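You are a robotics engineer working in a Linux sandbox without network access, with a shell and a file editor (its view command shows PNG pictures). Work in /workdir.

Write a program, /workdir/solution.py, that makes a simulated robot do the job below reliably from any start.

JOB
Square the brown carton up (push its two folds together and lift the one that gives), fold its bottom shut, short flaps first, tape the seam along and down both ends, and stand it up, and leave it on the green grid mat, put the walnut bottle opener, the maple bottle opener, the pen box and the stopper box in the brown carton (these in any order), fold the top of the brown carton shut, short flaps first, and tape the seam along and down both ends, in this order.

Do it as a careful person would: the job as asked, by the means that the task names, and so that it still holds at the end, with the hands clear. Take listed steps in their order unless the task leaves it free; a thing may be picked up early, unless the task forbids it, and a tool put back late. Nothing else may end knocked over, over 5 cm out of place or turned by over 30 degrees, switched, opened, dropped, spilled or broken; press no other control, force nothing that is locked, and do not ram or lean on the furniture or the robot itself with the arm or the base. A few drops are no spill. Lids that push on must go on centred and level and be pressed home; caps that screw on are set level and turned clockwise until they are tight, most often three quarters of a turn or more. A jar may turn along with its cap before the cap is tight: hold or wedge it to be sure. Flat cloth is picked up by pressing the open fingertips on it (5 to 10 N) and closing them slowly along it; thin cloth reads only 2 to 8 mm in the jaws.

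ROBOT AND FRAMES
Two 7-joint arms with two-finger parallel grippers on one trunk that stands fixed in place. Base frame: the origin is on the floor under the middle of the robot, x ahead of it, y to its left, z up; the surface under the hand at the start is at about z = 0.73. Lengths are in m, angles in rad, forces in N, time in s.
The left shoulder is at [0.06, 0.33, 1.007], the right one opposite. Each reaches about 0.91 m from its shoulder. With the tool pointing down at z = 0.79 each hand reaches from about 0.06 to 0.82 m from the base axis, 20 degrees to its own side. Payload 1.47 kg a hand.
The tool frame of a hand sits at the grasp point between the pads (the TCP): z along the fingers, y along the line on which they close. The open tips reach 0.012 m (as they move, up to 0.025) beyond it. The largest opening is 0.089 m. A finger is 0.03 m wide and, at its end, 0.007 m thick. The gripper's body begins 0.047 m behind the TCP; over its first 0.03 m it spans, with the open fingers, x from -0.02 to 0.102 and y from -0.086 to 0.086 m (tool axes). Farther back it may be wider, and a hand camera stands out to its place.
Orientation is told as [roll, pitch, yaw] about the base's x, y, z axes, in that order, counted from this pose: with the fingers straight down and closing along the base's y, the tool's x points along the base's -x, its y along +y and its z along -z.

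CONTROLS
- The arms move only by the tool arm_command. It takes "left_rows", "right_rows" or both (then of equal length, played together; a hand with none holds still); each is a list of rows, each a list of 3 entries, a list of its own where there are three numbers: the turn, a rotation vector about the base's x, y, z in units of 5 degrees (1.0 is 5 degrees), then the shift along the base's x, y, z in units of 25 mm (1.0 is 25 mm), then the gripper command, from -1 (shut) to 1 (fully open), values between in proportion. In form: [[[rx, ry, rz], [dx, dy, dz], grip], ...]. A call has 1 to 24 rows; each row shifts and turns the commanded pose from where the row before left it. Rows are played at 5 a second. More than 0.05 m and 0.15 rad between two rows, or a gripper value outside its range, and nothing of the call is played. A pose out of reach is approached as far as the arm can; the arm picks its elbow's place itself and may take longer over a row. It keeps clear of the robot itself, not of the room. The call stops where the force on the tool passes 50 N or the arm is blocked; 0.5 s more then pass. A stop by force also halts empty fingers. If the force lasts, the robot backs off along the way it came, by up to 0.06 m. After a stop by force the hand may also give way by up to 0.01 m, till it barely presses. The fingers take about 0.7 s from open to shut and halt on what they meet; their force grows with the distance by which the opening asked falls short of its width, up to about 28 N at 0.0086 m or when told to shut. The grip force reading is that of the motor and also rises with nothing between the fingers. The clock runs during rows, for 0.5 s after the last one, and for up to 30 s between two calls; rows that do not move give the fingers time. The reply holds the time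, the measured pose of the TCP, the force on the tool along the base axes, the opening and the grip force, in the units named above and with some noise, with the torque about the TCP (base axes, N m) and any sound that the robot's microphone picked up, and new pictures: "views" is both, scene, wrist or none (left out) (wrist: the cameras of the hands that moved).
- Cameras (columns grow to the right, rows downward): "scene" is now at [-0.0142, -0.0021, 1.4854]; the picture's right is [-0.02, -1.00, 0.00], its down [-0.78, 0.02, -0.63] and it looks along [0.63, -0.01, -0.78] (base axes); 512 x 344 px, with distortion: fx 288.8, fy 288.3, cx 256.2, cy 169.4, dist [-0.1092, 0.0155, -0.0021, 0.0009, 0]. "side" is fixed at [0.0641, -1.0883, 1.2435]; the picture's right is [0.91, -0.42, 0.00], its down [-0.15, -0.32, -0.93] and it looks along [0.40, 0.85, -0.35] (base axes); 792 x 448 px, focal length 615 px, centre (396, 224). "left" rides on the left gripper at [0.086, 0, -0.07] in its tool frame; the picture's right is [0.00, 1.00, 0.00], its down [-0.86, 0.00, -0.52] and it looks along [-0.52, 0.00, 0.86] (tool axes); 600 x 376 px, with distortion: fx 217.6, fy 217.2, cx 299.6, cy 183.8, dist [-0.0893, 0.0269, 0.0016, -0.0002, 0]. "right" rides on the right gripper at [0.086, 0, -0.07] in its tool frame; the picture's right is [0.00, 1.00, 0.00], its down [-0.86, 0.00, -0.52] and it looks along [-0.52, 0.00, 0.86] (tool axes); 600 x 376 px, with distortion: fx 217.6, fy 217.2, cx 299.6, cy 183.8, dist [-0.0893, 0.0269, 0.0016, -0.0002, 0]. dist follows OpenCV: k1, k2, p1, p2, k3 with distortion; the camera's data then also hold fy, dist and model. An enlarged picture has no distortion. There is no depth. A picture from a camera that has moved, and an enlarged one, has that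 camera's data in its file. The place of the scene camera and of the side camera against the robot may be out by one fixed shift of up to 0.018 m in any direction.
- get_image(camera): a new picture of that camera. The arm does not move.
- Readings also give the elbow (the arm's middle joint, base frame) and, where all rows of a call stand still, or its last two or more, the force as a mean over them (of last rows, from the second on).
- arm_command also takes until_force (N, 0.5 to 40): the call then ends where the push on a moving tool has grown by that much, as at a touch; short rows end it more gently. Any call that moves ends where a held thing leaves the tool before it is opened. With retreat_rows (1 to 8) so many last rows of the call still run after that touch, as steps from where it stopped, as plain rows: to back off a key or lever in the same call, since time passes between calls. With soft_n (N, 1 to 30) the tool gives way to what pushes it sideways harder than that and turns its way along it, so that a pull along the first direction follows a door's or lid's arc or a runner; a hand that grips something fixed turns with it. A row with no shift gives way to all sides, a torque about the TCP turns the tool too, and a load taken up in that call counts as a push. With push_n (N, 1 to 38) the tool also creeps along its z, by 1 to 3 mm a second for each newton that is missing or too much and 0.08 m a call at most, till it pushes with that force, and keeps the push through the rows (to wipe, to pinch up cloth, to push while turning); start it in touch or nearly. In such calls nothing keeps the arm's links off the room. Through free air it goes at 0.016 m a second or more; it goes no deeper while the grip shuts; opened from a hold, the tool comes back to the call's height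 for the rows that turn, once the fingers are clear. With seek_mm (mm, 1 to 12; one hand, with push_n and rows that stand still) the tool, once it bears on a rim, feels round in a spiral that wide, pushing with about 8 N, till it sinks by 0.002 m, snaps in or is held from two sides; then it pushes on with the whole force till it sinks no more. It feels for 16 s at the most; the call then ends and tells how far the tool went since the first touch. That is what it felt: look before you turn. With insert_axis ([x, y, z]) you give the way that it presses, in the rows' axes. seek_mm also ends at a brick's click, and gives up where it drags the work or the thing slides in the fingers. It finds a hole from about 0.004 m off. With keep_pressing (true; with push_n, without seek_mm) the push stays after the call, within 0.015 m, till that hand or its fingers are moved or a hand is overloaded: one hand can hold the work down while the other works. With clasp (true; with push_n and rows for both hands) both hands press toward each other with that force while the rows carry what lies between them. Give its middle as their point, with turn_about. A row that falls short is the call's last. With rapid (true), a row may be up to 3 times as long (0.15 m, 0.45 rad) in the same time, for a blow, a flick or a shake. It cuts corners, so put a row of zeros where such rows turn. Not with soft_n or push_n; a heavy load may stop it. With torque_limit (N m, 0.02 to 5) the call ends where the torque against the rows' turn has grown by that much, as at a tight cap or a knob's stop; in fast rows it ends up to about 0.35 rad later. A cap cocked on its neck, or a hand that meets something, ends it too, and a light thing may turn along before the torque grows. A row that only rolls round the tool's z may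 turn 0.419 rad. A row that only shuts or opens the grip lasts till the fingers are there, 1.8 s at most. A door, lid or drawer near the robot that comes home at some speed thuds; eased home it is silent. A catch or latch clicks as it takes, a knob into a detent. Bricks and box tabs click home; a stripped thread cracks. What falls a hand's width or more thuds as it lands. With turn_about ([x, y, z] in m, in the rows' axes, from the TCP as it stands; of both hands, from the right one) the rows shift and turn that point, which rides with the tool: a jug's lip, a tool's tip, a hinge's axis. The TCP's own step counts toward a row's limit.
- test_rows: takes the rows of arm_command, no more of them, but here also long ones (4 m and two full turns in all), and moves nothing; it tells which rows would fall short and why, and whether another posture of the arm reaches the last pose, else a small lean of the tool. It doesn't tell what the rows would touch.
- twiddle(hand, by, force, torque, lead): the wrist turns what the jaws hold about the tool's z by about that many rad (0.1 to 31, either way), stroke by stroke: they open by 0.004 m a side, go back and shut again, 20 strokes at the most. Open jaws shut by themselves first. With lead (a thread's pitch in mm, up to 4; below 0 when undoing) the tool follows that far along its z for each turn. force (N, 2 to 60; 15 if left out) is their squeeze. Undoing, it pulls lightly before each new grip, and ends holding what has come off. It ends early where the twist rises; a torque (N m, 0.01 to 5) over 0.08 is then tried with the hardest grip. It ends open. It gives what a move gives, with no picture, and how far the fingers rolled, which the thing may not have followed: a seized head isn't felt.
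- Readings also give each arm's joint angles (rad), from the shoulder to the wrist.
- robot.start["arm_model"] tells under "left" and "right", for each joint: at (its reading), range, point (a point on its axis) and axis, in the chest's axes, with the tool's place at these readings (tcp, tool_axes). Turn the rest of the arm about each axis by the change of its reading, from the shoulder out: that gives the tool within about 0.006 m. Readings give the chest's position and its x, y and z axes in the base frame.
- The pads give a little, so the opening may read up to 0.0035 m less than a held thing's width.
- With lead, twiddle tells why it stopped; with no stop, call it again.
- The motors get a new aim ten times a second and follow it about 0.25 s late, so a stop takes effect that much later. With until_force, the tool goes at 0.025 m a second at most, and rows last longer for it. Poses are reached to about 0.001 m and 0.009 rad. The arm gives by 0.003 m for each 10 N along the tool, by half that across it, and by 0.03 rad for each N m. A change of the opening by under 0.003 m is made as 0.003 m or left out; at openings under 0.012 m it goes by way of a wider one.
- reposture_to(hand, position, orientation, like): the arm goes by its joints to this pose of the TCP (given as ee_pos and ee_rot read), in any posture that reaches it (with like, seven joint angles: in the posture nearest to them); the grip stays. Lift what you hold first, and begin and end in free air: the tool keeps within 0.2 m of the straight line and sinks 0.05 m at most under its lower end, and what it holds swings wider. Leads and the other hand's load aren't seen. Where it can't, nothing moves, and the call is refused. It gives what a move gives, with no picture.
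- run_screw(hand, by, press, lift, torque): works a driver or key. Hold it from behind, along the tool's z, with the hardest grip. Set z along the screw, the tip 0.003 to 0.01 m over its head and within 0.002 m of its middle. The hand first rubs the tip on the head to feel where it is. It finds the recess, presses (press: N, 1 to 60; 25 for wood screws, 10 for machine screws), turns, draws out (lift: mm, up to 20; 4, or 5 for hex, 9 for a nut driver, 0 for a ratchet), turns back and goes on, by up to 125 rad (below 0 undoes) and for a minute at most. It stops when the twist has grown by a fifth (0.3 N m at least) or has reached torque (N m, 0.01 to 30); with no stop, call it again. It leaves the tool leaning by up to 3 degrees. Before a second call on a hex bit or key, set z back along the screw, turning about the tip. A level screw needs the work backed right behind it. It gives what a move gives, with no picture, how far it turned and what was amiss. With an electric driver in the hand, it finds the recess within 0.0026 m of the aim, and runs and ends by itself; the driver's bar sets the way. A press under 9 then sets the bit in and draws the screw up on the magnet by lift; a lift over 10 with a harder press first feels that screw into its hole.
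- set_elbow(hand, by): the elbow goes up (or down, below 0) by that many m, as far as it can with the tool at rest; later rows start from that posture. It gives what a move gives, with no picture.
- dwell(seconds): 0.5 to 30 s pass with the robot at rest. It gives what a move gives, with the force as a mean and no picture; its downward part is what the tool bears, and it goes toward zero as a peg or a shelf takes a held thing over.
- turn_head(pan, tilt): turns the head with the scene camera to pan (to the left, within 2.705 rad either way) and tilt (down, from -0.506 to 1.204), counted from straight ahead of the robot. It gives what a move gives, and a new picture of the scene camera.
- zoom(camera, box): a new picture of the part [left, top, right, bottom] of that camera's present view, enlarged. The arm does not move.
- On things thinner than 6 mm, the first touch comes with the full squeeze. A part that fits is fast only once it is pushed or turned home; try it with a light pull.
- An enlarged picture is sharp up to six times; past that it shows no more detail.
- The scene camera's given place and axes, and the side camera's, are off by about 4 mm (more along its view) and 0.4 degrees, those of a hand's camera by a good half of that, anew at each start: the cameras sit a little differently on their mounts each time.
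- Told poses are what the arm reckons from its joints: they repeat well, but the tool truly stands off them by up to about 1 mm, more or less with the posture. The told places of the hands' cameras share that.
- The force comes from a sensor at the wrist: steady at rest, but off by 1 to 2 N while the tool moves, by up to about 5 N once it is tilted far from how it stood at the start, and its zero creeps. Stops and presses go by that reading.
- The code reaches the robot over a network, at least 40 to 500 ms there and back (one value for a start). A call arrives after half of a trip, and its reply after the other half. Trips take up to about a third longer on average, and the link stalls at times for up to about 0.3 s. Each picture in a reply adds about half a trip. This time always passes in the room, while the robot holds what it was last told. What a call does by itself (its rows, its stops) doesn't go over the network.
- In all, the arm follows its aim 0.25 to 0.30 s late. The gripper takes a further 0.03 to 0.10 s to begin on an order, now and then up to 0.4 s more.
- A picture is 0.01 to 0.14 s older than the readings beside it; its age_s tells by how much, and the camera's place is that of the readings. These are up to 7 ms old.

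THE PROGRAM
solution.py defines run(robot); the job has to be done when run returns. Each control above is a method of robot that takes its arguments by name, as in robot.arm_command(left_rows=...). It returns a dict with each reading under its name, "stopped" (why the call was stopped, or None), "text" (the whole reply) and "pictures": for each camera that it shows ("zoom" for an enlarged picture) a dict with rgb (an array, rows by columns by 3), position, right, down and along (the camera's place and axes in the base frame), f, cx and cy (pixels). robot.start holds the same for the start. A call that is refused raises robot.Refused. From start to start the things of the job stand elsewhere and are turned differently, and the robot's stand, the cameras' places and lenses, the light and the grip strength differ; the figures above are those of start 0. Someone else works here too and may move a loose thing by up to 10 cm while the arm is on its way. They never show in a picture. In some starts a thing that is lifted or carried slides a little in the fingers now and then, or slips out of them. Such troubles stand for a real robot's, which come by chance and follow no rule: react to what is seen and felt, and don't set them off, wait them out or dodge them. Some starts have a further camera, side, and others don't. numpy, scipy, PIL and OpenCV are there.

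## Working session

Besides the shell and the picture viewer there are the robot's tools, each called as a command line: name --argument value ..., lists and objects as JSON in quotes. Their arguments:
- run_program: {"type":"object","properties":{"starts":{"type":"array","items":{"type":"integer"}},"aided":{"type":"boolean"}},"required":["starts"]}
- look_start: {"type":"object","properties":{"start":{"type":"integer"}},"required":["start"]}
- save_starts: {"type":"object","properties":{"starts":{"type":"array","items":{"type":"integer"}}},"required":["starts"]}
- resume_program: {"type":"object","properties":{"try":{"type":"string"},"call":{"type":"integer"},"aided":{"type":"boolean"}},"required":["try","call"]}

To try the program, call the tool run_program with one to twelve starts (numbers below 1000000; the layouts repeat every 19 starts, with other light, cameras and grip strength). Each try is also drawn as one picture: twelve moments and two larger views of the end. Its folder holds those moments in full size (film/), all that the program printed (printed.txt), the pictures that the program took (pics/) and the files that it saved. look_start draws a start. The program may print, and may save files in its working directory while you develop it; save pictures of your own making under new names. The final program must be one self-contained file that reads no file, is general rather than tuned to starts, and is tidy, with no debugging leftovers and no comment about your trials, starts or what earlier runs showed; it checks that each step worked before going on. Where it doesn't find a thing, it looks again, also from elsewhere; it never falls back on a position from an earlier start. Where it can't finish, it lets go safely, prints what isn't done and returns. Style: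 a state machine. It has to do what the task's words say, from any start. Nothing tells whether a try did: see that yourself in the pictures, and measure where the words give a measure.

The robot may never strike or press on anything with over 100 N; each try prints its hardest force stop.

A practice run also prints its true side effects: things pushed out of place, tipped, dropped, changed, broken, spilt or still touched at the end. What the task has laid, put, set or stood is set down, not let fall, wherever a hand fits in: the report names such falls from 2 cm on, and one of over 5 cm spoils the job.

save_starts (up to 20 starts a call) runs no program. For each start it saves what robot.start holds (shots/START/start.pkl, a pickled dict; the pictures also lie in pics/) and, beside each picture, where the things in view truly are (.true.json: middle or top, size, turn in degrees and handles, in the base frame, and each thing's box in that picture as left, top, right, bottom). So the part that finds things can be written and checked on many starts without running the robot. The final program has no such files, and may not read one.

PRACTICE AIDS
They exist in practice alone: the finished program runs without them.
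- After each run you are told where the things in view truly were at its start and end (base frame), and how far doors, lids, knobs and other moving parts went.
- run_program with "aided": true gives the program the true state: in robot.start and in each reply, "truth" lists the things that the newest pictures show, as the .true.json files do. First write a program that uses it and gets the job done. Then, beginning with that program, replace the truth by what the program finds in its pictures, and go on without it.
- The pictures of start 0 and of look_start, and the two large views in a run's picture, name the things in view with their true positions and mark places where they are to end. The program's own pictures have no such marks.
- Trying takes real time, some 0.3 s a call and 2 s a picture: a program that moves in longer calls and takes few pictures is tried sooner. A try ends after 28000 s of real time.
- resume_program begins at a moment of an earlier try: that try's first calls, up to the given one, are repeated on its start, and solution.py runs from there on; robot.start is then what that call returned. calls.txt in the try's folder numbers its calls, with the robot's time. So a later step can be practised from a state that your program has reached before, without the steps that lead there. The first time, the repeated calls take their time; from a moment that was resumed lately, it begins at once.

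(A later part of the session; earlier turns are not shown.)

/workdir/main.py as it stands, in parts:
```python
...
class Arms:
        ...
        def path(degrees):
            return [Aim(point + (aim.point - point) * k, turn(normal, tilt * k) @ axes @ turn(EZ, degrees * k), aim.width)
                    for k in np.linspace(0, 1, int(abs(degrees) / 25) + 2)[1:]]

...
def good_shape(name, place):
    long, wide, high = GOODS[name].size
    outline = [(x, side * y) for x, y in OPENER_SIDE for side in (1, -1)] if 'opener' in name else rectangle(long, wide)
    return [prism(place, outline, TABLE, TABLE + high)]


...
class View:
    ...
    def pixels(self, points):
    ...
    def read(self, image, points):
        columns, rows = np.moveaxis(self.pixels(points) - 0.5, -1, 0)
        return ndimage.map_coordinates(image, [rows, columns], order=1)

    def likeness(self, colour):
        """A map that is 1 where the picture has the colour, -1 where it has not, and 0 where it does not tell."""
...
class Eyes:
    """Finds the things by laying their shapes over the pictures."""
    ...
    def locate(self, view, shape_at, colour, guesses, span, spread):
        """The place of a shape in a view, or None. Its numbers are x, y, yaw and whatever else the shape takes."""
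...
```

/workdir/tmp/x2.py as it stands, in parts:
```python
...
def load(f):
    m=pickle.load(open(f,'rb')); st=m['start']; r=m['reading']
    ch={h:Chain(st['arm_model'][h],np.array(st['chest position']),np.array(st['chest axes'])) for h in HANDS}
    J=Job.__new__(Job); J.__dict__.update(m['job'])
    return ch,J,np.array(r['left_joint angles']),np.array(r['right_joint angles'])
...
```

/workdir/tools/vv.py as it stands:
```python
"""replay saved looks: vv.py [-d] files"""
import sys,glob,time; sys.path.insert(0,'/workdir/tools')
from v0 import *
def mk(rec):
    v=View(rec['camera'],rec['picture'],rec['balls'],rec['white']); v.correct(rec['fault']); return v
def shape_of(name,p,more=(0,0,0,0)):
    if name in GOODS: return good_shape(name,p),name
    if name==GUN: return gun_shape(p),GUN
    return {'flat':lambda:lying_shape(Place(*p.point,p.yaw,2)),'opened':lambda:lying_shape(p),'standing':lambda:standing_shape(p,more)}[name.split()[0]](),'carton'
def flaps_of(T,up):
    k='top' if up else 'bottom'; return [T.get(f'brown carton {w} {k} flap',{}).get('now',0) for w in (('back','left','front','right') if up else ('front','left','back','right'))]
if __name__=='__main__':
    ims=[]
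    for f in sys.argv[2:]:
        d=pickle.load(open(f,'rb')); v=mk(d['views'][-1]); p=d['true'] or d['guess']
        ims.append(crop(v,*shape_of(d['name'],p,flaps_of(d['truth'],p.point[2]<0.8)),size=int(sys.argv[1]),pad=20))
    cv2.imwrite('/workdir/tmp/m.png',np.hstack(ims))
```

```bash
cd /workdir && cat src/a_base.py
```

```text
"""Squares, tapes, fills and closes a carton with two arms and a tape gun."""
import re
from collections import Counter, namedtuple
from contextlib import contextmanager, suppress
from itertools import product

import cv2
import numpy as np
from scipy import ndimage
from scipy.optimize import least_squares
from scipy.spatial.transform import Rotation

DEG = np.pi / 180
EX, EY, EZ = np.eye(3)
HANDS = ('left', 'right')
SIDE = {'left': 1, 'right': -1}
HAND_DOWN = np.diag([-1.0, 1.0, -1.0])
WIDEST = 0.089
FINGER_HALF = 0.015
WRIST, REACH = 0.247, 0.705
TABLE = 0.73

# The carton, between the middles of its boards.
HALF_LONG, HALF_WIDE, HALF_HIGH, FLAP, BOARD = 0.1118, 0.077, 0.048, 0.076, 0.0036
TOP, END = HALF_HIGH + BOARD / 2, HALF_LONG + BOARD / 2
ON_FLAPS = TABLE + FLAP + HALF_HIGH
WORK_YAW = 15
MAT = (0.3, 0.45)

# The tape gun in its own frame: x from the handle to the nose, z up as it lies.
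GUN_HEIGHT = 0.029
GUN_GRASP = np.array([-0.0605, -0.017, 0.003])
GUN_ROLLER = np.array([0.141, -0.051, 0.0])
ROLLER_RADIUS = 0.012
TAIL = 0.043


class Trouble(Exception):
    """A step did not go as planned."""


# ---------------------------------------------------------------- geometry

def vec(*numbers):
    return np.array(numbers, float)


def unit(v):
    return v / (np.linalg.norm(v, axis=-1, keepdims=True) + 1e-12)


def sin(degrees):
    return np.sin(degrees * DEG)


def cos(degrees):
    return np.cos(degrees * DEG)


def turn(axis, degrees):
    return Rotation.from_rotvec(np.asarray(axis, float) * degrees * DEG).as_matrix()


def turn_vector(rotation):
    return Rotation.from_matrix(rotation).as_rotvec()


def tool(along, camera):
    """The hand's axes, with its fingers along one direction and its camera toward another."""
    z = unit(along)
    x = unit(camera - z * (camera @ z))
    return np.column_stack([x, np.cross(z, x), z])


def leaning(camera, toward, degrees):
    """A hand that points down, with its wrist leaning toward a level direction."""
    return turn(unit(np.cross(EZ, toward)), degrees) @ tool(-EZ, camera)


def tip_reach(width):
    """How far the fingertips stand beyond the TCP at an opening."""
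    return np.interp(width, [0, 0.03, 0.05, 0.07, WIDEST], [0.025, 0.025, 0.023, 0.019, 0.012])


class Place:
    """A level frame: where a thing is and how it is turned; also the carton's shear, and the side that the gun rests on."""

    def __init__(self, x, y, z, yaw, shear=90.0, rest='plate'):
        self.point, self.yaw, self.shear, self.rest = vec(x, y, z), yaw, shear, rest
        self.axes = turn(EZ, yaw)
        self.ex, self.ey, _ = self.axes.T

    def at(self, x, y, z):
        return self.point + self.axes @ vec(x, y, z)

    def local(self, points):
        return (points - self.point) @ self.axes


# ---------------------------------------------------------------- motion

# Joint angles about which the arms work.
POSTURE = {
    'park': {'left': [-0.3, 0.0, 0.0, 2.1, 0.0, 1.0, -0.6], 'right': [0.3, 0.0, 0.0, 2.1, 0.0, 1.0, 0.6]},
    'lookout': {'left': [0.5, 0.0, -0.2, 1.9, 0.0, 1.2, -2.6], 'right': [-0.3, 0.1, 0.0, 1.8, 0.0, 1.3, 2.7]},
    'fold': {'left': [0.5, 0.6, 0.1, 1.6, 0.0, 0.9, 2.2], 'right': [0.0, 0.5, -0.2, 1.8, 0.1, 1.1, 1.4]},
    'upend': [-0.2, 0.5, 1.2, 2.4, 0.3, -0.8, -1.8],
    'pinch': {'left': [0.3, 0.6, 0.3, 1.3, 0.0, 0.9, 0.8], 'right': [0.0, 0.4, 0.0, 1.5, 0.0, 1.1, 0.0]},
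    'gun': [-0.3, 0.3, 0.0, 1.8, 0.0, 0.9, 2.5],
    'tipped': [-0.7, 0.5, 0.1, 1.8, 0.5, 1.2, 2.2],
    'tape': [-0.3, 0.38, -0.2, 2.32, 0.05, -0.7, 1.3],
    'aside': [0.1, 0.12, -0.2, 1.23, 0.2, 1.76, -1.4],
    'fill': [-0.3, 0.2, 0.0, 1.8, 0.0, 1.1, 0.0],
    'clasp': {'left': [0.6, 0.3, -0.3, 2.3, 1.9, 1.1, -2.5], 'right': [-0.6, 0.9, 0.4, 1.4, 0.6, 1.5, -2.2]},
}
PARK = {'left': vec(0.36, 0.52, 1.12), 'right': vec(0.36, -0.56, 1.12)}
ASIDE = vec(0.55, 0.33, 1.2)
LOOKOUT = {'left': vec(0.45, 0.05, 1.06), 'right': vec(0.48, -0.52, 1.06)}


class Chain:
    """The kinematics of one arm, used to pick postures that keep clear of the joints' limits."""

    def __init__(self, model, chest, chest_axes):
        self.zero = np.array(model['at'])
        self.low, self.high = np.array(model['range']).T
        self.points = chest + np.array(model['point']) @ chest_axes
        self.axes = np.array(model['axis']) @ chest_axes
        self.tcp = chest + np.array(model['tcp']) @ chest_axes
        self.tool = (np.array(model['tool_axes']) @ chest_axes).T

    def forward(self, joints):
        turns = Rotation.from_rotvec(self.axes * (joints - self.zero)[:, None]).as_matrix()
        rotation, shift, points, axes = np.eye(3), np.zeros(3), [], []
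        for point, axis, turned in zip(self.points, self.axes, turns):
            points.append(rotation @ point + shift)
            axes.append(rotation @ axis)
            shift, rotation = shift + rotation @ (point - turned @ point), rotation @ turned
        tcp = rotation @ self.tcp + shift
        jacobian = np.vstack([np.cross(axes, tcp - points).T, 0.3 * np.array(axes).T])
        return tcp, rotation @ self.tool, jacobian, points

    def room(self, joints):
        return np.minimum(joints - self.low, self.high - joints).min()

    def solve(self, point, axes, seed, ease=True):
        """The joint angles near the seed that reach a pose, eased off their limits; None if there are none."""
        joints = np.clip(seed, self.low, self.high)
        for count in range(0 if ease else 15, 60):
            tcp, rotation, jacobian, _ = self.forward(joints)
            error = np.r_[point - tcp, 0.3 * turn_vector(axes @ rotation.T)]
            if count >= 15 and np.linalg.norm(error) < 3e-4:
                return joints
            away = 2 * (np.clip(joints, self.low + 0.2, self.high - 0.2) - joints) * (count < 15)
            if ease and count >= 15:
                jacobian = jacobian * (np.abs(joints - np.clip(joints, self.low + 0.03, self.high - 0.03)) == 0)
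            inverse = jacobian.T @ np.linalg.inv(jacobian @ jacobian.T + 1e-4 * np.eye(6))
            step = inverse @ (error - jacobian @ away) + away
            joints = np.clip(joints + step * min(1, 0.3 / (np.abs(step).max() + 1e-9)), self.low, self.high)
        return None


class Aim:
    """A waypoint of a hand; what is left out stays as it is."""

    def __init__(self, point=None, axes=None, width=None, rows=1):
        self.point, self.axes, self.width, self.rows = point, axes, width, rows


class Arms:
    """Keeps the commanded poses of the hands and turns waypoints into rows."""

    def __init__(self, robot):
        self.robot = robot
        self.reading = robot.start
        chest = np.array(robot.start['chest position']), np.array(robot.start['chest axes'])
        self.chain = {hand: Chain(robot.start['arm_model'][hand], *chest) for hand in HANDS}
        self.point, self.axes, self.loads = {}, {}, {}
        self.sounds = ''
        self.opening = {hand: self.width(hand) for hand in HANDS}
        for hand in HANDS:
            self.sync(hand)

    def pose(self, hand):
        turned = Rotation.from_euler('xyz', self.reading[hand + '_ee_rot']).as_matrix()
        return np.array(self.reading[hand + '_ee_pos']), turned @ HAND_DOWN

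    def force(self, hand):
        return np.array(self.reading[hand + '_ft_force'])

    def width(self, hand):
        return self.reading[hand + '_gripper_width']

    def joints(self, hand):
        return np.array(self.reading[hand + '_joint angles'])

    def spare_reach(self, hand, aim):
        """How much farther from the shoulder the wrist could be in a pose."""
        return REACH - np.linalg.norm(aim.point - WRIST * aim.axes[:, 2] - self.chain[hand].points[1])

    def homeward(self, hand, point):
        """The level direction from a point to the shoulder."""
        return unit((self.chain[hand].points[1] - point) * (1, 1, 0))

    def over(self, hand, aim):
        """A point in free air over a pose."""
        return aim.point - 0.1 * aim.axes[:, 2] + 0.11 * EZ + 0.04 * self.homeward(hand, aim.point)

    def reachable(self, hand, aim):
        """A pose, drawn back toward the robot where the arm is too short for it."""
        return Aim(aim.point - 1.2 * max(0.0, 0.02 - self.spare_reach(hand, aim)) * EX, aim.axes, aim.width)

    def balls(self, camera):
        """Balls (x, y, z, radius) that cover those parts of the arms that a camera may see."""
        balls = []
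        for hand in HANDS:
            point, axes = self.pose(hand)
            half, tip = self.width(hand) / 2, tip_reach(self.width(hand))
            parts = [(x, side * (half + y), z, radius) for side in (1, -1) for x in (-0.009, 0.009) for y, z, radius in
                     ((0.003, tip - 0.005, 0.01), (0.004, tip - 0.017, 0.011), (0.008, tip - 0.032, 0.015),
                      (0.018, -0.035, 0.02), (0.02, -0.055, 0.025))]
            if camera != hand:
                parts += [(0, 0, z, 0.06) for z in (-0.095, -0.13, -0.17, -0.21)] + [(0.085, 0, -0.09, 0.04)]
                joints = self.chain[hand].forward(self.joints(hand))[3]
                balls += [(*centre, 0.075) for first, last in zip(joints, joints[1:]) for centre in np.linspace(first, last, 7)]
            balls += [(*(point + axes @ part[:3]), part[3]) for part in parts]
        return np.array(balls)

    def heard(self, sound):
        """Whether a sound was picked up since this was last asked."""
        sounds, self.sounds = self.sounds, ''
        return sound in sounds

    def sync(self, hand):
        self.point[hand], self.axes[hand] = self.pose(hand)

    def _rows(self, paths, step, swing):
        """Cuts the paths into rows; each row comes with the state that it ends in."""
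        state = {hand: (self.point[hand], self.axes[hand], self.opening[hand]) for hand in paths}
        rows = {hand: [] for hand in paths}
        for index in range(max(map(len, paths.values()))):
            legs, count = {}, 1
            for hand, path in paths.items():
                aim = path[index] if index < len(path) else Aim()
                point, axes, width = state[hand]
                shift = np.zeros(3) if aim.point is None else aim.point - point
                twist = np.zeros(3) if aim.axes is None else turn_vector(aim.axes @ axes.T)
                legs[hand] = shift, twist, width if aim.width is None else aim.width
                length = max(np.linalg.norm(shift) / step, np.linalg.norm(twist) / swing)
                count = max(count, aim.rows, int(np.ceil(length - 1e-6)))
            for hand, (shift, twist, width) in legs.items():
                grip = float(np.clip(2 * width / WIDEST - 1, -1, 1))
                row = [(twist / count / (5 * DEG)).tolist(), (shift / count / 0.025).tolist(), grip]
                for _ in range(count):
                    point, axes, _ = state[hand]
                    state[hand] = point + shift / count, turn(twist, 1 / count / DEG) @ axes, width
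                    rows[hand].append((row, state[hand]))
        return rows

    def move(self, step=0.04, swing=0.12, rest=0, touch=None, **paths):
        """Runs each named hand through its waypoints. Tells whether a touch ended the move."""
        paths = {hand: list(path) for hand, path in paths.items()}
        if rest:
            longest = max(map(len, paths.values()))
            for path in paths.values():
                path += [Aim()] * (longest - len(path)) + [Aim(rows=rest)]
        rows = self._rows(paths, step, swing)
        options = {} if touch is None else {'until_force': touch}
        for first in range(0, max(map(len, rows.values())), 24):
            part = {hand: rows[hand][first:first + 24] for hand in rows}
            self.reading = self.robot.arm_command(**{hand + '_rows': [row for row, _ in part[hand]] for hand in part}, **options)
            self.sounds += ' '.join(re.findall('^heard.*', self.reading['text'], re.MULTILINE))
            for hand in part:
                self.point[hand], self.axes[hand], self.opening[hand] = part[hand][-1][1]
            why = self.reading['stopped']
            if why:
                for hand in HANDS:
                    self.sync(hand)
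            self.check_loads()
            if why:
                if 'left the tool' in why:
                    reached = first + int(re.search(r'\d+', why).group()) - 1
                    return self.move(step, swing, 0, touch,
                                     **{hand: [Aim(*state) for _, state in rows[hand][reached:]] for hand in rows})
                if touch is None:
                    raise Trouble(why)
                return True
            for hand in part:
                self._check_arrival(hand)
        return False

    def check_loads(self):
        for hand, (name, width) in list(self.loads.items()):
            if self.width(hand) < width / 2:
                del self.loads[hand]
                raise Trouble(f'the {name} slipped out of the {hand} hand')

    def _check_arrival(self, hand):
        slack = 0.005 + 0.0008 * np.linalg.norm(self.force(hand))
        miss = np.linalg.norm(self.pose(hand)[0] - self.point[hand])
        if miss > slack:
            self.sync(hand)
            if miss > 0.03:
                raise Trouble(f'the {hand} hand fell short by {miss:.3f} m')

    def go(self, hand, *path, **options):
        return self.move(**{hand: path}, **options)

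    def shift(self, hand, by, **options):
        return self.go(hand, Aim(self.point[hand] + by), **options)

    def grasp(self, hand, name, least, most):
        """Shuts the fingers on a thing of a known width, which from then on is watched for slipping out."""
        self.go(hand, Aim(width=0, rows=5))
        if not least < self.width(hand) < most:
            raise Trouble(f'the {hand} hand did not get hold of the {name}')
        self.loads[hand] = name, self.width(hand)

    def release(self, hand, width):
        self.loads.pop(hand, None)
        self.go(hand, Aim(width=width, rows=4))

    def approach(self, newtons=6, **paths):
        """A slow move on which nothing ought to be met."""
        if self.move(step=0.005, swing=0.05, touch=newtons, **paths):
            raise Trouble('a hand met something on its way')

    def wind(self, hand, aim, **options):
        """Goes straight to a pose in free air, rolling the wrist the way round that keeps it off its limit."""
        point, axes, chain = self.point[hand], self.axes[hand], self.chain[hand]
        normal = np.cross(axes[:, 2], aim.axes[:, 2])
        tilt = np.arctan2(np.linalg.norm(normal), axes[:, 2] @ aim.axes[:, 2]) / DEG
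        normal = unit(normal)
        roll = turn_vector((turn(normal, tilt) @ axes).T @ aim.axes)[2] / DEG

        def path(degrees):
            return [Aim(point + (aim.point - point) * k, turn(normal, tilt * k) @ axes @ turn(EZ, degrees * k), aim.width)
                    for k in np.linspace(0, 1, int(abs(degrees) / 25) + 2)[1:]]

        def room(waypoints):
            joints = self.joints(hand)
            for waypoint in waypoints:
                joints = chain.solve(waypoint.point, waypoint.axes, joints, ease=False)
                if joints is None:
                    return -1.0
            return chain.high[6] - abs(joints[6])

        short, long = path(roll), path(roll - np.copysign(360, roll))
        self.go(hand, *(short if room(short) >= min(0.3, room(long)) else long), **options)

    def swing_to(self, hand, point, axes, like, splits=3):
        """Goes by the joints to a pose in free air, in a posture like the given one; in parts, if it would swing wide."""
        chain, start = self.chain[hand], self.joints(hand)
        solved = chain.solve(point, axes, np.array(like))
        goal = np.array(like) if solved is None else solved
        way = np.array([chain.forward(joints)[0] for joints in np.linspace(start, goal, 9)])
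        sag = way[[0, -1], 2].min() - way[:, 2].min()
        bow = np.linalg.norm(way - np.linspace(way[0], way[-1], 9), axis=1).max()
        if not splits or solved is None or (sag < 0.025 and bow < 0.2):
            angles = Rotation.from_matrix(axes @ HAND_DOWN).as_euler('xyz')
            try:
                self.reading = self.robot.reposture_to(
                    hand=hand, position=point.tolist(), orientation=angles.tolist(), like=goal.tolist())
            except self.robot.Refused:
                if not splits:
                    raise
            else:
                self.sync(hand)
                self.check_loads()
                if self.reading['stopped']:
                    raise Trouble(f"a change of posture was stopped: {self.reading['stopped']}")
                return
        between = (start + goal) / 2
        between += np.linalg.pinv(chain.forward(between)[2][:3]) @ ((sag + 0.03) * EZ)
        self.swing_to(hand, *chain.forward(between)[:2], between, splits - 1)
        self.swing_to(hand, point, axes, goal, splits - 1)

    def park(self, *hands):
        for hand in hands:
            self.swing_to(hand, PARK[hand], tool(-EZ, EX), POSTURE['park'][hand])

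    def press(self, hand, way, newtons, free, stiffness, most):
        """Creeps along a direction till the push over the free reading is as asked. Returns the way gone."""
        gone = 0.0
        for _ in range(14):
            lack = newtons + (self.force(hand) - free) @ way
            if -0.4 * newtons < lack < 0.2 * newtons:
                return gone
            step = np.clip(lack / stiffness, -0.004, 0.004)
            gone += step
            if gone > most:
                break
            self.shift(hand, step * way, rest=2)
        raise Trouble(f'the {hand} hand found nothing to press on')
```

```bash
cd /workdir && ls runs/091_start178/v*walnut* && grep -h "see \(walnut\|pen\|stopper\|maple\)" runs/0{79,83,91}_*/log.txt | awk '{n=$2; for(i=1;i<=NF;i++) if($i=="left"||$i=="scene") {c=$i; k=$(i+1); q=$(i+2)}; split(substr(q,2),a,"/"); print n,c,k,a[1]}' | sort | awk '{key=$1" "$2" "$3; v[key]=v[key]" "$4} END{for(k in v) print k":"v[k]}' | sort
```

```text
runs/091_start178/v014_walnut.pkl
runs/091_start178/v227_walnut.pkl
runs/091_start178/v244_walnut.pkl
runs/091_start178/v247_walnut.pkl
runs/091_start178/v262_walnut.pkl
runs/091_start178/v269_walnut.pkl
runs/091_start178/v282_walnut.pkl
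runs/091_start178/v289_walnut.pkl
runs/091_start178/v302_walnut.pkl
runs/091_start178/v309_walnut.pkl
runs/091_start178/v322_walnut.pkl
runs/091_start178/v329_walnut.pkl
runs/091_start178/v342_walnut.pkl
runs/091_start178/v349_walnut.pkl
runs/091_start178/v362_walnut.pkl
runs/091_start178/v369_walnut.pkl
runs/091_start178/v382_walnut.pkl
runs/091_start178/v389_walnut.pkl
runs/091_start178/v402_walnut.pkl
runs/091_start178/v409_walnut.pkl
runs/091_start178/v422_walnut.pkl
runs/091_start178/v429_walnut.pkl
runs/091_start178/v442_walnut.pkl
runs/091_start178/v449_walnut.pkl
runs/091_start178/v462_walnut.pkl
runs/091_start178/v469_walnut.pkl
runs/091_start178/v482_walnut.pkl
runs/091_start178/v489_walnut.pkl
runs/091_start178/v502_walnut.pkl
runs/091_start178/v509_walnut.pkl
runs/091_start178/v522_walnut.pkl
runs/091_start178/v529_walnut.pkl
runs/091_start178/v542_walnut.pkl
maple left 1: 100 100 100 100 100 100 100 100 100 100 100 100 100 100 100 100 100 100 100 100 100 100 100 100 100 100 100 100 100 100 100 100 100 100 100 95 97 98
maple scene 1: 57 58 63 63 68 71 72 72 74 74 74 74 75 75 75 75 76 76 76 76 76 78 78 78 79 79 79 79 79 79 79 79 80 80 80 80 80 80 82 83 83 83 83 83 83 84 84 84 84 86 86 87 87 87 87 87 87 87 87 88 88 88 89 89 89 89 89 89 89 89 91 91 91 92
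pen left 1: 100 100 100 100 100 100 100 100 100 100 100 100 100 100 100 100 63 67 68 74 80 86 87 87 88 88 88 89 89 89 89 89 91 91 91 92 96 97
pen scene 1: 100 100 100 100 100 100 100 100 100 86 90 91 93 94 94 95 97 97 97 97 97 97 97 97 98 98 98 98 98 98 98 98 98 98 99 99 99 99 99 99
stopper left 1: 100 100 100 100 100 100 100 100 100 100 100 100 100 100 100 100 100 100 100 100 100 100 60 61 65 71 79 80 83 84 85 88 89 92 92 92 93 94 94 94 94 96 96 97 99 99 99
stopper scene 1: 100 100 100 100 100 100 100 100 100 100 100 100 100 100 100 100 100 100 100 100 100 100 93 93 94 94 96 96 96 96 96 97 97 97 97 97 97 99 99 99 99 99 99 99 99 99 99 99 99 99
walnut left 1: 100 100 100 100 100 100 58 61 68 68 70 73 74 74 76 82 83 85 85 86 86 88 88 88 91 91 93 94 94 94 95 95 95 97 97 97 98
walnut scene 1: 100 100 100 100 100 59 59 61 61 62 63 63 64 64 64 66 66 66 66 67 68 72 78 80 83 83 83 83 86 87 87 88 89 91 92 93 93 93 93 95 95 95 95 96 96 96 96 97 97 97 97 99 99 99
walnut scene 3: 30 53
walnut scene 4: 48 48 48 50 50 50 52 52 52 53 53 53 53 55
```

```bash
cd /workdir && cat tools/v0.py | head -40; cat > tmp/w1.py <<'E'
import sys; sys.path.insert(0,'/workdir/tools')
from vv import *
fs=['runs/091_start178/v269_walnut.pkl']+sorted(glob.glob('runs/091_start186/v*_walnut.pkl'))
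ims=[]
for f in fs:
    d=pickle.load(open(f,'rb')); print(f,[r['camera'] for r in d['views']])
    for r in d['views'][:3]:
        v=mk(r); p=d['true']; sh=good_shape(d['name'],p); px=v.pixels(np.vstack(sh)); c=px.mean(0); h=max(np.ptp(px,axis=0))*0.7
        A=np.array([[150/h,0,150-150/h*c[0]],[0,150/h,150-150/h*c[1]]])
        a=cv2.warpAffine(v.picture['rgb'][...,::-1].copy(),A,(300,300)); b=cv2.warpAffine(np.uint8((v.likeness(d['name'])+1)*127),A,(300,300))
        ims.append(np.vstack([a,np.dstack([b]*3)]))
cv2.imwrite('tmp/m.png',np.hstack(ims[:7]))
E
tools/py tmp/w1.py
```

```text
"""vision on the start pictures"""
import sys,time; sys.path.insert(0,'/workdir/tools')
from layouts import things
from plan import *
from dev import tplace
def draw(v,shape,colour,col=(0,0,255),im=None):
    im=v.picture['rgb'][...,::-1].copy() if im is None else im
    w,n=v.rim(shape,0.005)
    for u in v.pixels(w@np.vstack(shape)): cv2.circle(im,(int(u[0]),int(u[1])),0,col,1)
    return im
class Rb:
    Refused=Exception
    def __init__(s,S): s.start=S
if __name__=='__main__':
  for s in map(int,sys.argv[1:]):
    T=things(s); S=pickle.load(open(f'/workdir/shots/{s}/start.pkl','rb')); r=Rb(S); e=Eyes(r,Arms(r)); t0=time.time()
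    V=[e.view(c,S['pictures'][c]) for c in HANDS]; e.scene=e.view('scene',S['pictures']['scene']); e.zoom=lambda *a:e.view('scene',S['pictures']['scene'])
    m=e.calibrate(V); o=f"{s} mat {np.round((m.point-T['green grid mat']['top'])[:2]*1000,1)} {m.yaw:.1f} t{time.time()-t0:.1f}"
    v=V[0]
    for n in GOODS:
        model=lambda p:good_shape(n,Place(p[0],p[1],TABLE,p[2])); t=tplace(T[n])
        p=v.search(model,n,[vec(0.62,0.2,a) for a in range(0,360 if 'opener' in n else 180,10)],(0.28,0.28))
        if p is None: o+=f' | {n[:3]} none'; continue
        p,q,k=v.fit(model,n,p,vec(.01,.01,10)); d=(p[:2]-t.point[:2])*1000
        o+=f' | {n[:3]} {d[0]:.1f} {d[1]:.1f} {(p[2]-t.yaw+90)%180-90:.1f} q{q:.2f} k{k:.1f}'
    v=V[1]; model=lambda p:flat_shape(Place(p[0],p[1],TABLE,p[2])); t=T['brown carton']
    p=v.search(model,'carton',[vec(m.point[0],m.point[1]+.075,a) for a in range(-36,37,3)],(0.15,0.15)); p,q,k=v.fit(model,'carton',p,vec(.01,.01,5)); d=(p[:2]-t['centre'][:2])*1000
    o+=f" | flat {d[0]:.1f} {d[1]:.1f} {p[2]-t['yaw']-90:.1f} q{q:.2f}"
    print(o,f't{time.time()-t0:.1f}')
def crop(v,shape,colour,size=380,reach=0.005,pad=12):
    w,n=v.rim(shape,0.005); P=w@np.vstack(shape); U=v.pixels(P); H,W=v.free.shape
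    lo=np.clip(U.min(0)-pad,0,None).astype(int); hi=np.minimum(U.max(0)+pad,(W,H)).astype(int); k=size/(hi-lo).max()
    im=v.picture['rgb'][...,::-1]*(0.5+0.5*v.free[...,None]); like=v.likeness(colour)
    out=[]
    for x in(np.uint8(im),np.uint8(np.dstack([like*120+128]*3))):
        x=cv2.resize(x[lo[1]:hi[1],lo[0]:hi[0]],None,fx=k,fy=k,interpolation=cv2.INTER_CUBIC)
        for u in (U-lo)*k: cv2.circle(x,(int(u[0]),int(u[1])),1,(0,0,255),-1)
        c=np.zeros((size+2,size+2,3),np.uint8); c[:x.shape[0],:x.shape[1]]=x[:size+2,:size+2]; out.append(c)
    return np.vstack(out)
runs/091_start178/v269_walnut.pkl ['left', 'left', 'scene', 'scene']
runs/091_start186/v014_walnut.pkl ['scene']
runs/091_start186/v229_walnut.pkl ['left', 'left', 'scene']
```

View /workdir/tmp/m.png

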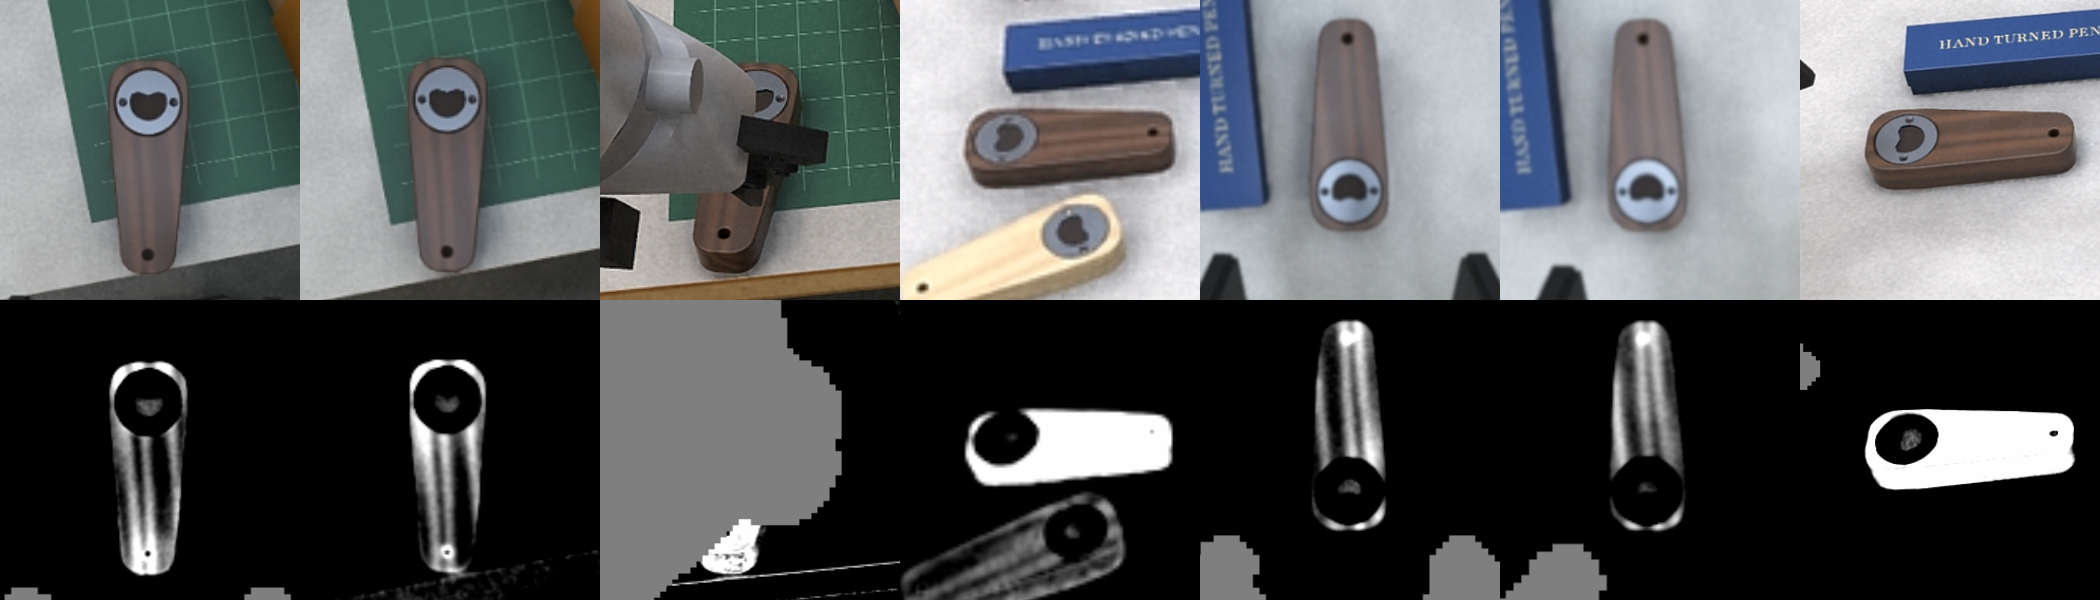

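```bash
cd /workdir && cat > tmp/w2.py <<'E'
import sys; sys.path.insert(0,'/workdir/tools')
from vv import *
W=320
panels=[]
for key in ('walnut','maple','pen','stopper'):
  row=[]
  for cam in ('left','scene'):
    I=[];O=[]
    fs=sorted(glob.glob(f'runs/0[789]*/v*_{key}.pkl'))
    seen=set()
    for f in fs:
        d=pickle.load(open(f,'rb')); r=d['views'][0] if d['views'] else None
        if r is None or r['camera']!=cam or d['true'] is None or f.split('/')[1] in seen: continue
        g=d['got']; p=g.place if g else d['true']
        if abs(d['true'].point[2]-0.745)>0.012: continue
        seen.add(f.split('/')[1])
        v=mk(r); sh=good_shape(d['name'],p); w,n=v.rim(sh,0.003); P=w@np.vstack(sh)
        L=np.log(cv2.GaussianBlur(v.picture['rgb'].astype(np.float32),(0,0),0.7)+6).mean(2)
        def get(o): return np.stack([v.read(v.tint[...,0]-v.white[0],P+o*n),v.read(v.tint[...,1]-v.white[1],P+o*n),v.read(L,P+o*n),v.read(v.free,P+o*n)],1)
        i=get(-0.003); o=get(0.004); ref=np.median(get(0.015)[:,2]); i[:,2]-=ref; o[:,2]-=ref
        I.append(i[i[:,3]>.9]); O.append(o[o[:,3]>.9])
    I=np.vstack(I);O=np.vstack(O)
    print(key,cam,len(seen),'in',np.round(np.percentile(I[:,:3],[5,25,50,75,95],axis=0).T,2).tolist(),'\n   out',np.round(np.percentile(O[:,:3],[5,25,50,75,95],axis=0).T,2).tolist())
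    s=0.5 if key in('walnut','maple') else 1.1
    im=np.zeros((W,W,3),np.float32)
    for A,c in((I,2),(O,1)):
        h=np.histogram2d(-A[:,1],A[:,0],W,[[-s,s],[-s,s]])[0]; im[...,c]=np.clip(cv2.GaussianBlur(h,(0,0),1)*500,0,255)
    im=np.uint8(im); a,b,rad=COLOURS[d['name']]
    U=lambda q:(int((q[0]/s+1)*W/2),int((1-q[1]/s)*W/2))
    for q in(a,b): cv2.circle(im,U(q),int(rad/s*W/2),(255,255,255),1)
    cv2.putText(im,f'{key} {cam} +-{s}',(3,12),0,0.45,(255,255,255)); row.append(im)
  panels.append(np.vstack(row))
cv2.imwrite('tmp/m.png',np.hstack(panels))
E
tools/py tmp/w2.py
```

```text
Traceback (most recent call last):
  File "/workdir/tmp/w2.py", line 12, in <module>
    d=pickle.load(open(f,'rb')); r=d['views'][0] if d['views'] else None
TypeError: Sighting.__new__() missing 1 required positional argument: 'share'
```

View /workdir/tmp/m.png

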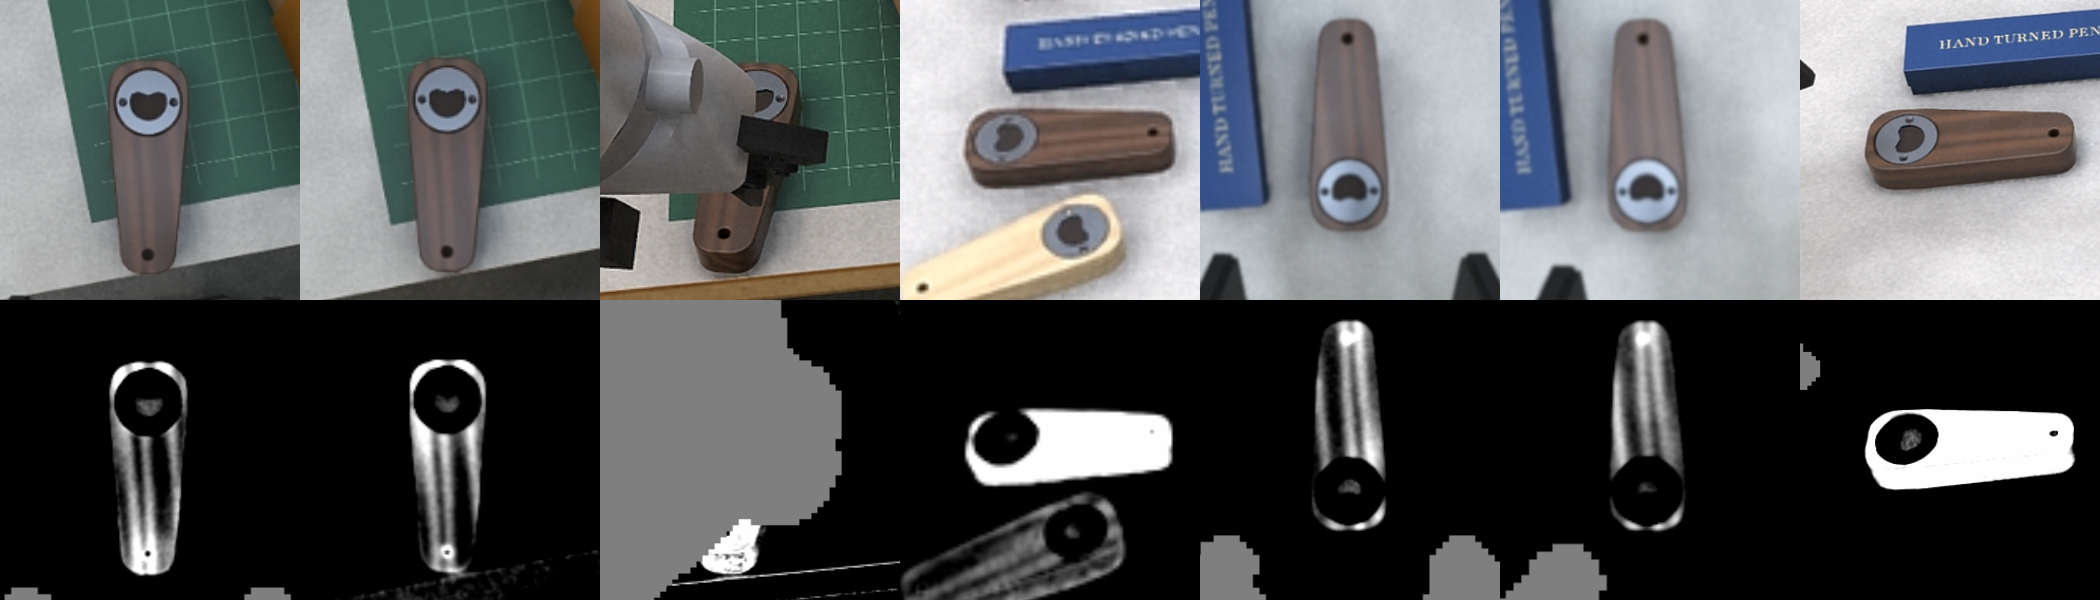

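```bash
cd /workdir && sed -i 's/^W=320/W=320; M.Sighting.__new__.__defaults__=(0,)/' tmp/w2.py && tools/py tmp/w2.py
```

```text
walnut left 48 in [[0.1, 0.12, 0.14, 0.16, 0.19], [0.01, 0.04, 0.05, 0.07, 0.1], [-0.77, -0.68, -0.62, -0.55, -0.46]] 
   out [[-0.33, -0.01, 0.0, 0.01, 0.02], [-0.02, -0.0, 0.0, 0.01, 0.09], [-0.78, -0.25, -0.12, -0.05, 0.04]]
walnut scene 48 in [[0.07, 0.12, 0.15, 0.18, 0.2], [0.05, 0.08, 0.1, 0.12, 0.16], [-1.29, -0.98, -0.84, -0.76, -0.65]] 
   out [[-0.37, -0.01, -0.0, 0.0, 0.01], [-0.03, -0.01, -0.01, 0.0, 0.12], [-0.94, -0.21, -0.11, -0.03, 0.04]]
maple left 49 in [[0.06, 0.09, 0.1, 0.11, 0.12], [0.14, 0.16, 0.17, 0.18, 0.2], [-0.03, 0.03, 0.06, 0.1, 0.14]] 
   out [[-0.01, 0.0, 0.01, 0.01, 0.03], [-0.02, -0.0, 0.01, 0.02, 0.03], [-0.42, -0.23, -0.12, -0.06, 0.03]]
maple scene 52 in [[0.05, 0.08, 0.09, 0.1, 0.12], [0.12, 0.15, 0.16, 0.18, 0.21], [-0.59, -0.37, -0.08, 0.02, 0.07]] 
   out [[-0.01, 0.0, 0.01, 0.01, 0.03], [-0.01, 0.0, 0.01, 0.02, 0.03], [-0.33, -0.18, -0.1, -0.04, 0.02]]
pen left 47 in [[-0.37, -0.27, -0.17, -0.1, -0.05], [-0.46, -0.4, -0.31, -0.23, -0.14], [-0.92, -0.74, -0.5, -0.23, 0.06]] 
   out [[-0.1, -0.01, -0.0, 0.01, 0.02], [-0.03, -0.01, 0.0, 0.02, 0.04], [-0.45, -0.26, -0.14, -0.06, 0.04]]
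pen scene 49 in [[-0.26, -0.21, -0.18, -0.14, -0.08], [-0.39, -0.34, -0.3, -0.25, -0.17], [-1.31, -1.02, -0.77, -0.66, -0.53]] 
   out [[-0.03, -0.01, -0.01, 0.0, 0.01], [-0.04, -0.02, -0.02, -0.01, 0.01], [-0.38, -0.2, -0.08, 0.02, 0.11]]
stopper left 51 in [[0.23, 0.48, 0.63, 0.79, 0.89], [-0.09, -0.03, -0.01, 0.02, 0.05], [-1.17, -0.9, -0.78, -0.59, -0.06]] 
   out [[-0.03, -0.0, 0.01, 0.02, 0.03], [-0.02, -0.0, 0.01, 0.02, 0.05], [-0.55, -0.26, -0.13, -0.02, 0.14]]
stopper scene 52 in [[0.29, 0.45, 0.54, 0.62, 0.73], [-0.02, 0.01, 0.02, 0.03, 0.06], [-1.37, -1.13, -0.89, -0.74, -0.58]] 
   out [[-0.01, 0.01, 0.01, 0.02, 0.03], [-0.02, -0.01, -0.0, 0.01, 0.02], [-0.44, -0.22, -0.09, 0.02, 0.09]]
```

View /workdir/tmp/m.png

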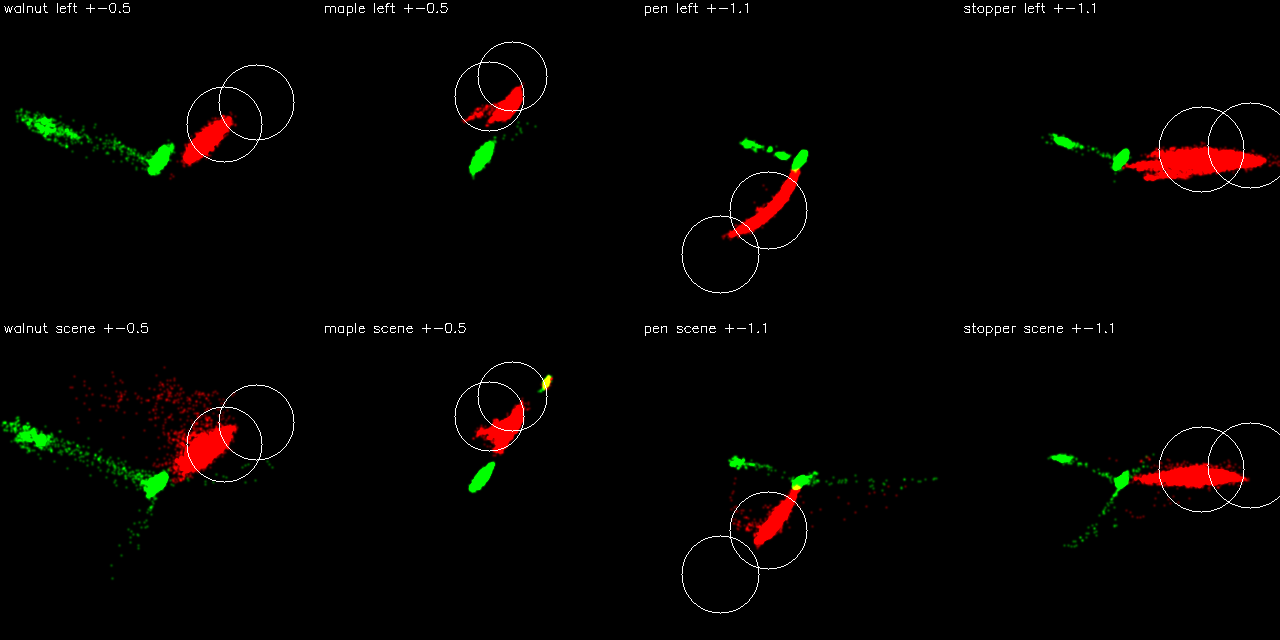

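```bash
cd /workdir && nproc && cat > tmp/w3.py <<'E'
import sys; sys.path.insert(0,'/workdir/tools')
from vv import *
from multiprocessing import Pool
M.Sighting.__new__.__defaults__=(0,)
OLD=dict(COLOURS)
NEW={'maple bottle opener': ((0.06, 0.15), (0.12, 0.21), 0.09),
    'walnut bottle opener': ((0.14, 0.04), (0.24, 0.13), 0.095),
    'pen box': ((-0.11, -0.23), (-0.45, -0.53), 0.17),
    'stopper box': ((0.38, -0.03), (0.9, 0.03), 0.2)}
def one(f):
    d=pickle.load(open(f,'rb')); n=d['name']; t=d['true']
    if not d['views'] or t is None or abs(t.point[2]-0.745)>0.012: return None
    r=d['views'][0]; out=[]
    e=M.Eyes(None,None); first=int(f.split('/')[-1][1:4])<20
    turns = range(0, 360, 9) if 'opener' in n else range(-90, 90, 6)
    def go(r):
        v=mk(r); g=d['guess']
        return e.locate(v,lambda p:good_shape(n,p),n,[vec(*g.point[:2],g.yaw+b) for b in turns],(0.28,0.33) if r['camera']=='scene' else (.12,.12),(8,))
    for C in(OLD,NEW):
        M.COLOURS.update(C); s=go(r)
        out+=[0,99,99] if s is None else [s.share,np.linalg.norm((s.place.point-t.point)[:2])*1000,abs((s.place.yaw-t.yaw+90)%180-90)]
        v=mk(r); rgb=r['picture']['rgb'].copy(); m=np.zeros(rgb.shape[:2],np.uint8); cv2.fillConvexPoly(m,cv2.convexHull(np.int32(v.pixels(np.vstack(good_shape(n,t))))),1); m=cv2.dilate(m,np.ones((13,13)))
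        rgb[m>0]=np.exp(np.log(170)+np.array([v.white[0],0,-v.white[1]]))-6
        s=go(dict(r,picture=dict(r['picture'],rgb=rgb))); out.append(0 if s is None else s.share)
    return n[:3],r['camera'],f,out
if __name__=='__main__':
    fs=[f for k in('walnut','maple','pen','stopper') for f in sorted(glob.glob(f'runs/0{"[789][3591]"}_*/v*_{k}.pkl')) if not('091_start178' in f and int(f.split('/')[-1][1:4])>300)]
    R=[r for r in Pool(4).map(one,fs) if r]
    pickle.dump(R,open('tmp/w3.pkl','wb'))
    for k in sorted({r[:2] for r in R}):
        A=np.array([r[3] for r in R if r[:2]==k]); print(k,len(A))
        for nm,o in(('old',0),('new',4)): print('  ',nm,'share',np.round(np.percentile(A[:,o],[0,5,25,50]),2),'err',np.round(np.percentile(A[:,o+1],[50,90,100]),1),'yaw',np.round(np.percentile(A[:,o+2],[50,90,100]),1),'false',np.round(np.percentile(A[:,o+3],[50,90,100]),2))
E
OMP_NUM_THREADS=1 timeout 560 tools/py tmp/w3.py
```

```text
2
('map', 'left') 53
   old share [0.95 0.99 1.   1.  ] err [1.1 1.9 3. ] yaw [0.3 0.5 0.6] false [0.   0.   0.14]
   new share [0.94 0.95 1.   1.  ] err [1.1 1.9 2.9] yaw [0.3 0.5 0.6] false [0.   0.14 0.47]
('map', 'scene') 104
   old share [0.22 0.57 0.76 0.8 ] err [  1.6   3.  188.6] yaw [ 0.4  1.1 66.9] false [0.38 0.42 0.46]
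   new share [0.36 0.65 0.84 0.88] err [  1.7   3.5 214.3] yaw [ 0.4  0.9 66.8] false [0.38 0.42 0.45]
('pen', 'left') 56
   old share [0.63 0.72 0.88 0.96] err [1.3 2.  2.8] yaw [0.2 0.6 0.7] false [0. 0. 0.]
   new share [0.89 0.92 1.   1.  ] err [1.3 2.  2.8] yaw [0.2 0.6 0.7] false [0. 0. 0.]
('pen', 'scene') 57
   old share [0.86 0.9  0.97 0.98] err [1.3 2.5 3.9] yaw [0.3 0.5 1. ] false [0. 0. 0.]
   new share [0.5  0.86 0.97 0.98] err [1.2 2.6 3.9] yaw [0.3 0.6 1. ] false [0.   0.   0.03]
('sto', 'left') 70
   old share [0.53 0.6  0.89 0.99] err [1.3 2.1 2.9] yaw [0.2 0.5 0.7] false [0. 0. 0.]
   new share [0.67 0.84 0.96 1.  ] err [1.3 2.1 2.9] yaw [0.2 0.5 0.8] false [0. 0. 0.]
('sto', 'scene') 66
   old share [0.93 0.94 0.97 0.99] err [1.5 2.8 4.1] yaw [0.6 1.3 1.8] false [0.   0.   0.03]
   new share [0.94 0.95 0.98 0.99] err [1.5 2.7 4.1] yaw [0.6 1.2 1.7] false [0.   0.   0.01]
('wal', 'left') 52
   old share [0.3  0.52 0.72 0.88] err [1.1 2.1 2.7] yaw [0.2 0.6 1. ] false [0. 0. 0.]
   new share [0.88 0.97 1.   1.  ] err [1.1 2.2 2.7] yaw [0.2 0.6 0.9] false [0.   0.02 0.29]
('wal', 'scene') 53
   old share [0.66 0.7  0.87 0.93] err [1.3 2.  3.2] yaw [0.2 0.6 0.8] false [0.05 0.18 0.38]
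   new share [0.58 0.71 0.86 0.96] err [1.2 2.1 2.9] yaw [0.2 0.5 0.9] false [0.09 0.47 0.61]
```

```bash
cd /workdir && cat > tmp/w4.py <<'E'
import sys; sys.path.insert(0,'/workdir/tmp')
from w3 import *
R=pickle.load(open('tmp/w3.pkl','rb'))
bad=[r for r in R if r[3][4]<0.66 or r[3][7]>0.46]
for r in bad: print(r[:3],np.round(r[3],2))
M.COLOURS.update(NEW)
ims=[]
pick=[max((r for r in R if r[:2]==('wal','scene')),key=lambda r:r[3][7]),min((r for r in R if r[:2]==('pen','scene')),key=lambda r:r[3][4]),min((r for r in R if r[:2]==('map','scene')),key=lambda r:r[3][4]),min((r for r in R if r[:2]==('wal','scene')),key=lambda r:r[3][4])]
for r in pick:
    d=pickle.load(open(r[2],'rb')); v=mk(d['views'][0]); a=v.picture['rgb'][...,::-1]; b=np.dstack([np.uint8((v.likeness(d['name'])+1)*127)]*3)
    ims.append(np.vstack([cv2.resize(x,(480,340),interpolation=cv2.INTER_AREA) for x in(a,b)]))
cv2.imwrite('tmp/m.png',np.hstack(ims))
E
tools/py tmp/w4.py
```

```text
('wal', 'scene', 'runs/079_start157/v016_walnut.pkl') [0.96 0.53 0.17 0.05 1.   0.5  0.15 0.47]
('wal', 'scene', 'runs/083_start164/v014_walnut.pkl') [0.97 1.34 0.07 0.03 1.   1.41 0.05 0.5 ]
('wal', 'scene', 'runs/083_start168/v014_walnut.pkl') [0.66 1.19 0.6  0.09 0.71 1.21 0.86 0.5 ]
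('wal', 'scene', 'runs/091_start176/v014_walnut.pkl') [0.99 1.78 0.04 0.   1.   1.8  0.01 0.59]
('wal', 'scene', 'runs/091_start177/v014_walnut.pkl') [0.95 1.98 0.29 0.   0.97 1.93 0.13 0.47]
('wal', 'scene', 'runs/091_start178/v262_walnut.pkl') [0.66 0.56 0.15 0.13 0.62 0.68 0.22 0.29]
('wal', 'scene', 'runs/091_start178/v282_walnut.pkl') [0.67 0.88 0.38 0.12 0.58 0.82 0.23 0.26]
('wal', 'scene', 'runs/091_start183/v014_walnut.pkl') [0.91 0.68 0.07 0.05 1.   1.05 0.19 0.61]
('map', 'scene', 'runs/071_start101/v193_maple.pkl') [  0.25 184.94  66.5    0.25   0.39 184.74  66.76   0.39]
('map', 'scene', 'runs/071_start101/v213_maple.pkl') [  0.28 185.77  66.86   0.37   0.36 213.47   3.02   0.36]
('map', 'scene', 'runs/071_start101/v233_maple.pkl') [  0.22 184.61  66.24   0.22   0.37 213.24   3.47   0.37]
('map', 'scene', 'runs/071_start101/v253_maple.pkl') [  0.29 187.23  66.15   0.29   0.41 187.57  66.73   0.41]
('map', 'scene', 'runs/071_start101/v273_maple.pkl') [  0.25 188.64  64.52   0.25   0.37 214.33   3.39   0.37]
('map', 'scene', 'runs/083_start169/v012_maple.pkl') [0.57 0.75 0.76 0.3  0.64 1.33 0.92 0.41]
('map', 'left', 'runs/083_start170/v178_maple.pkl') [1.   1.89 0.37 0.   1.   1.86 0.33 0.47]
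('pen', 'scene', 'runs/079_start163/v253_pen.pkl') [0.98 1.43 0.51 0.   0.5  1.57 0.39 0.  ]
```

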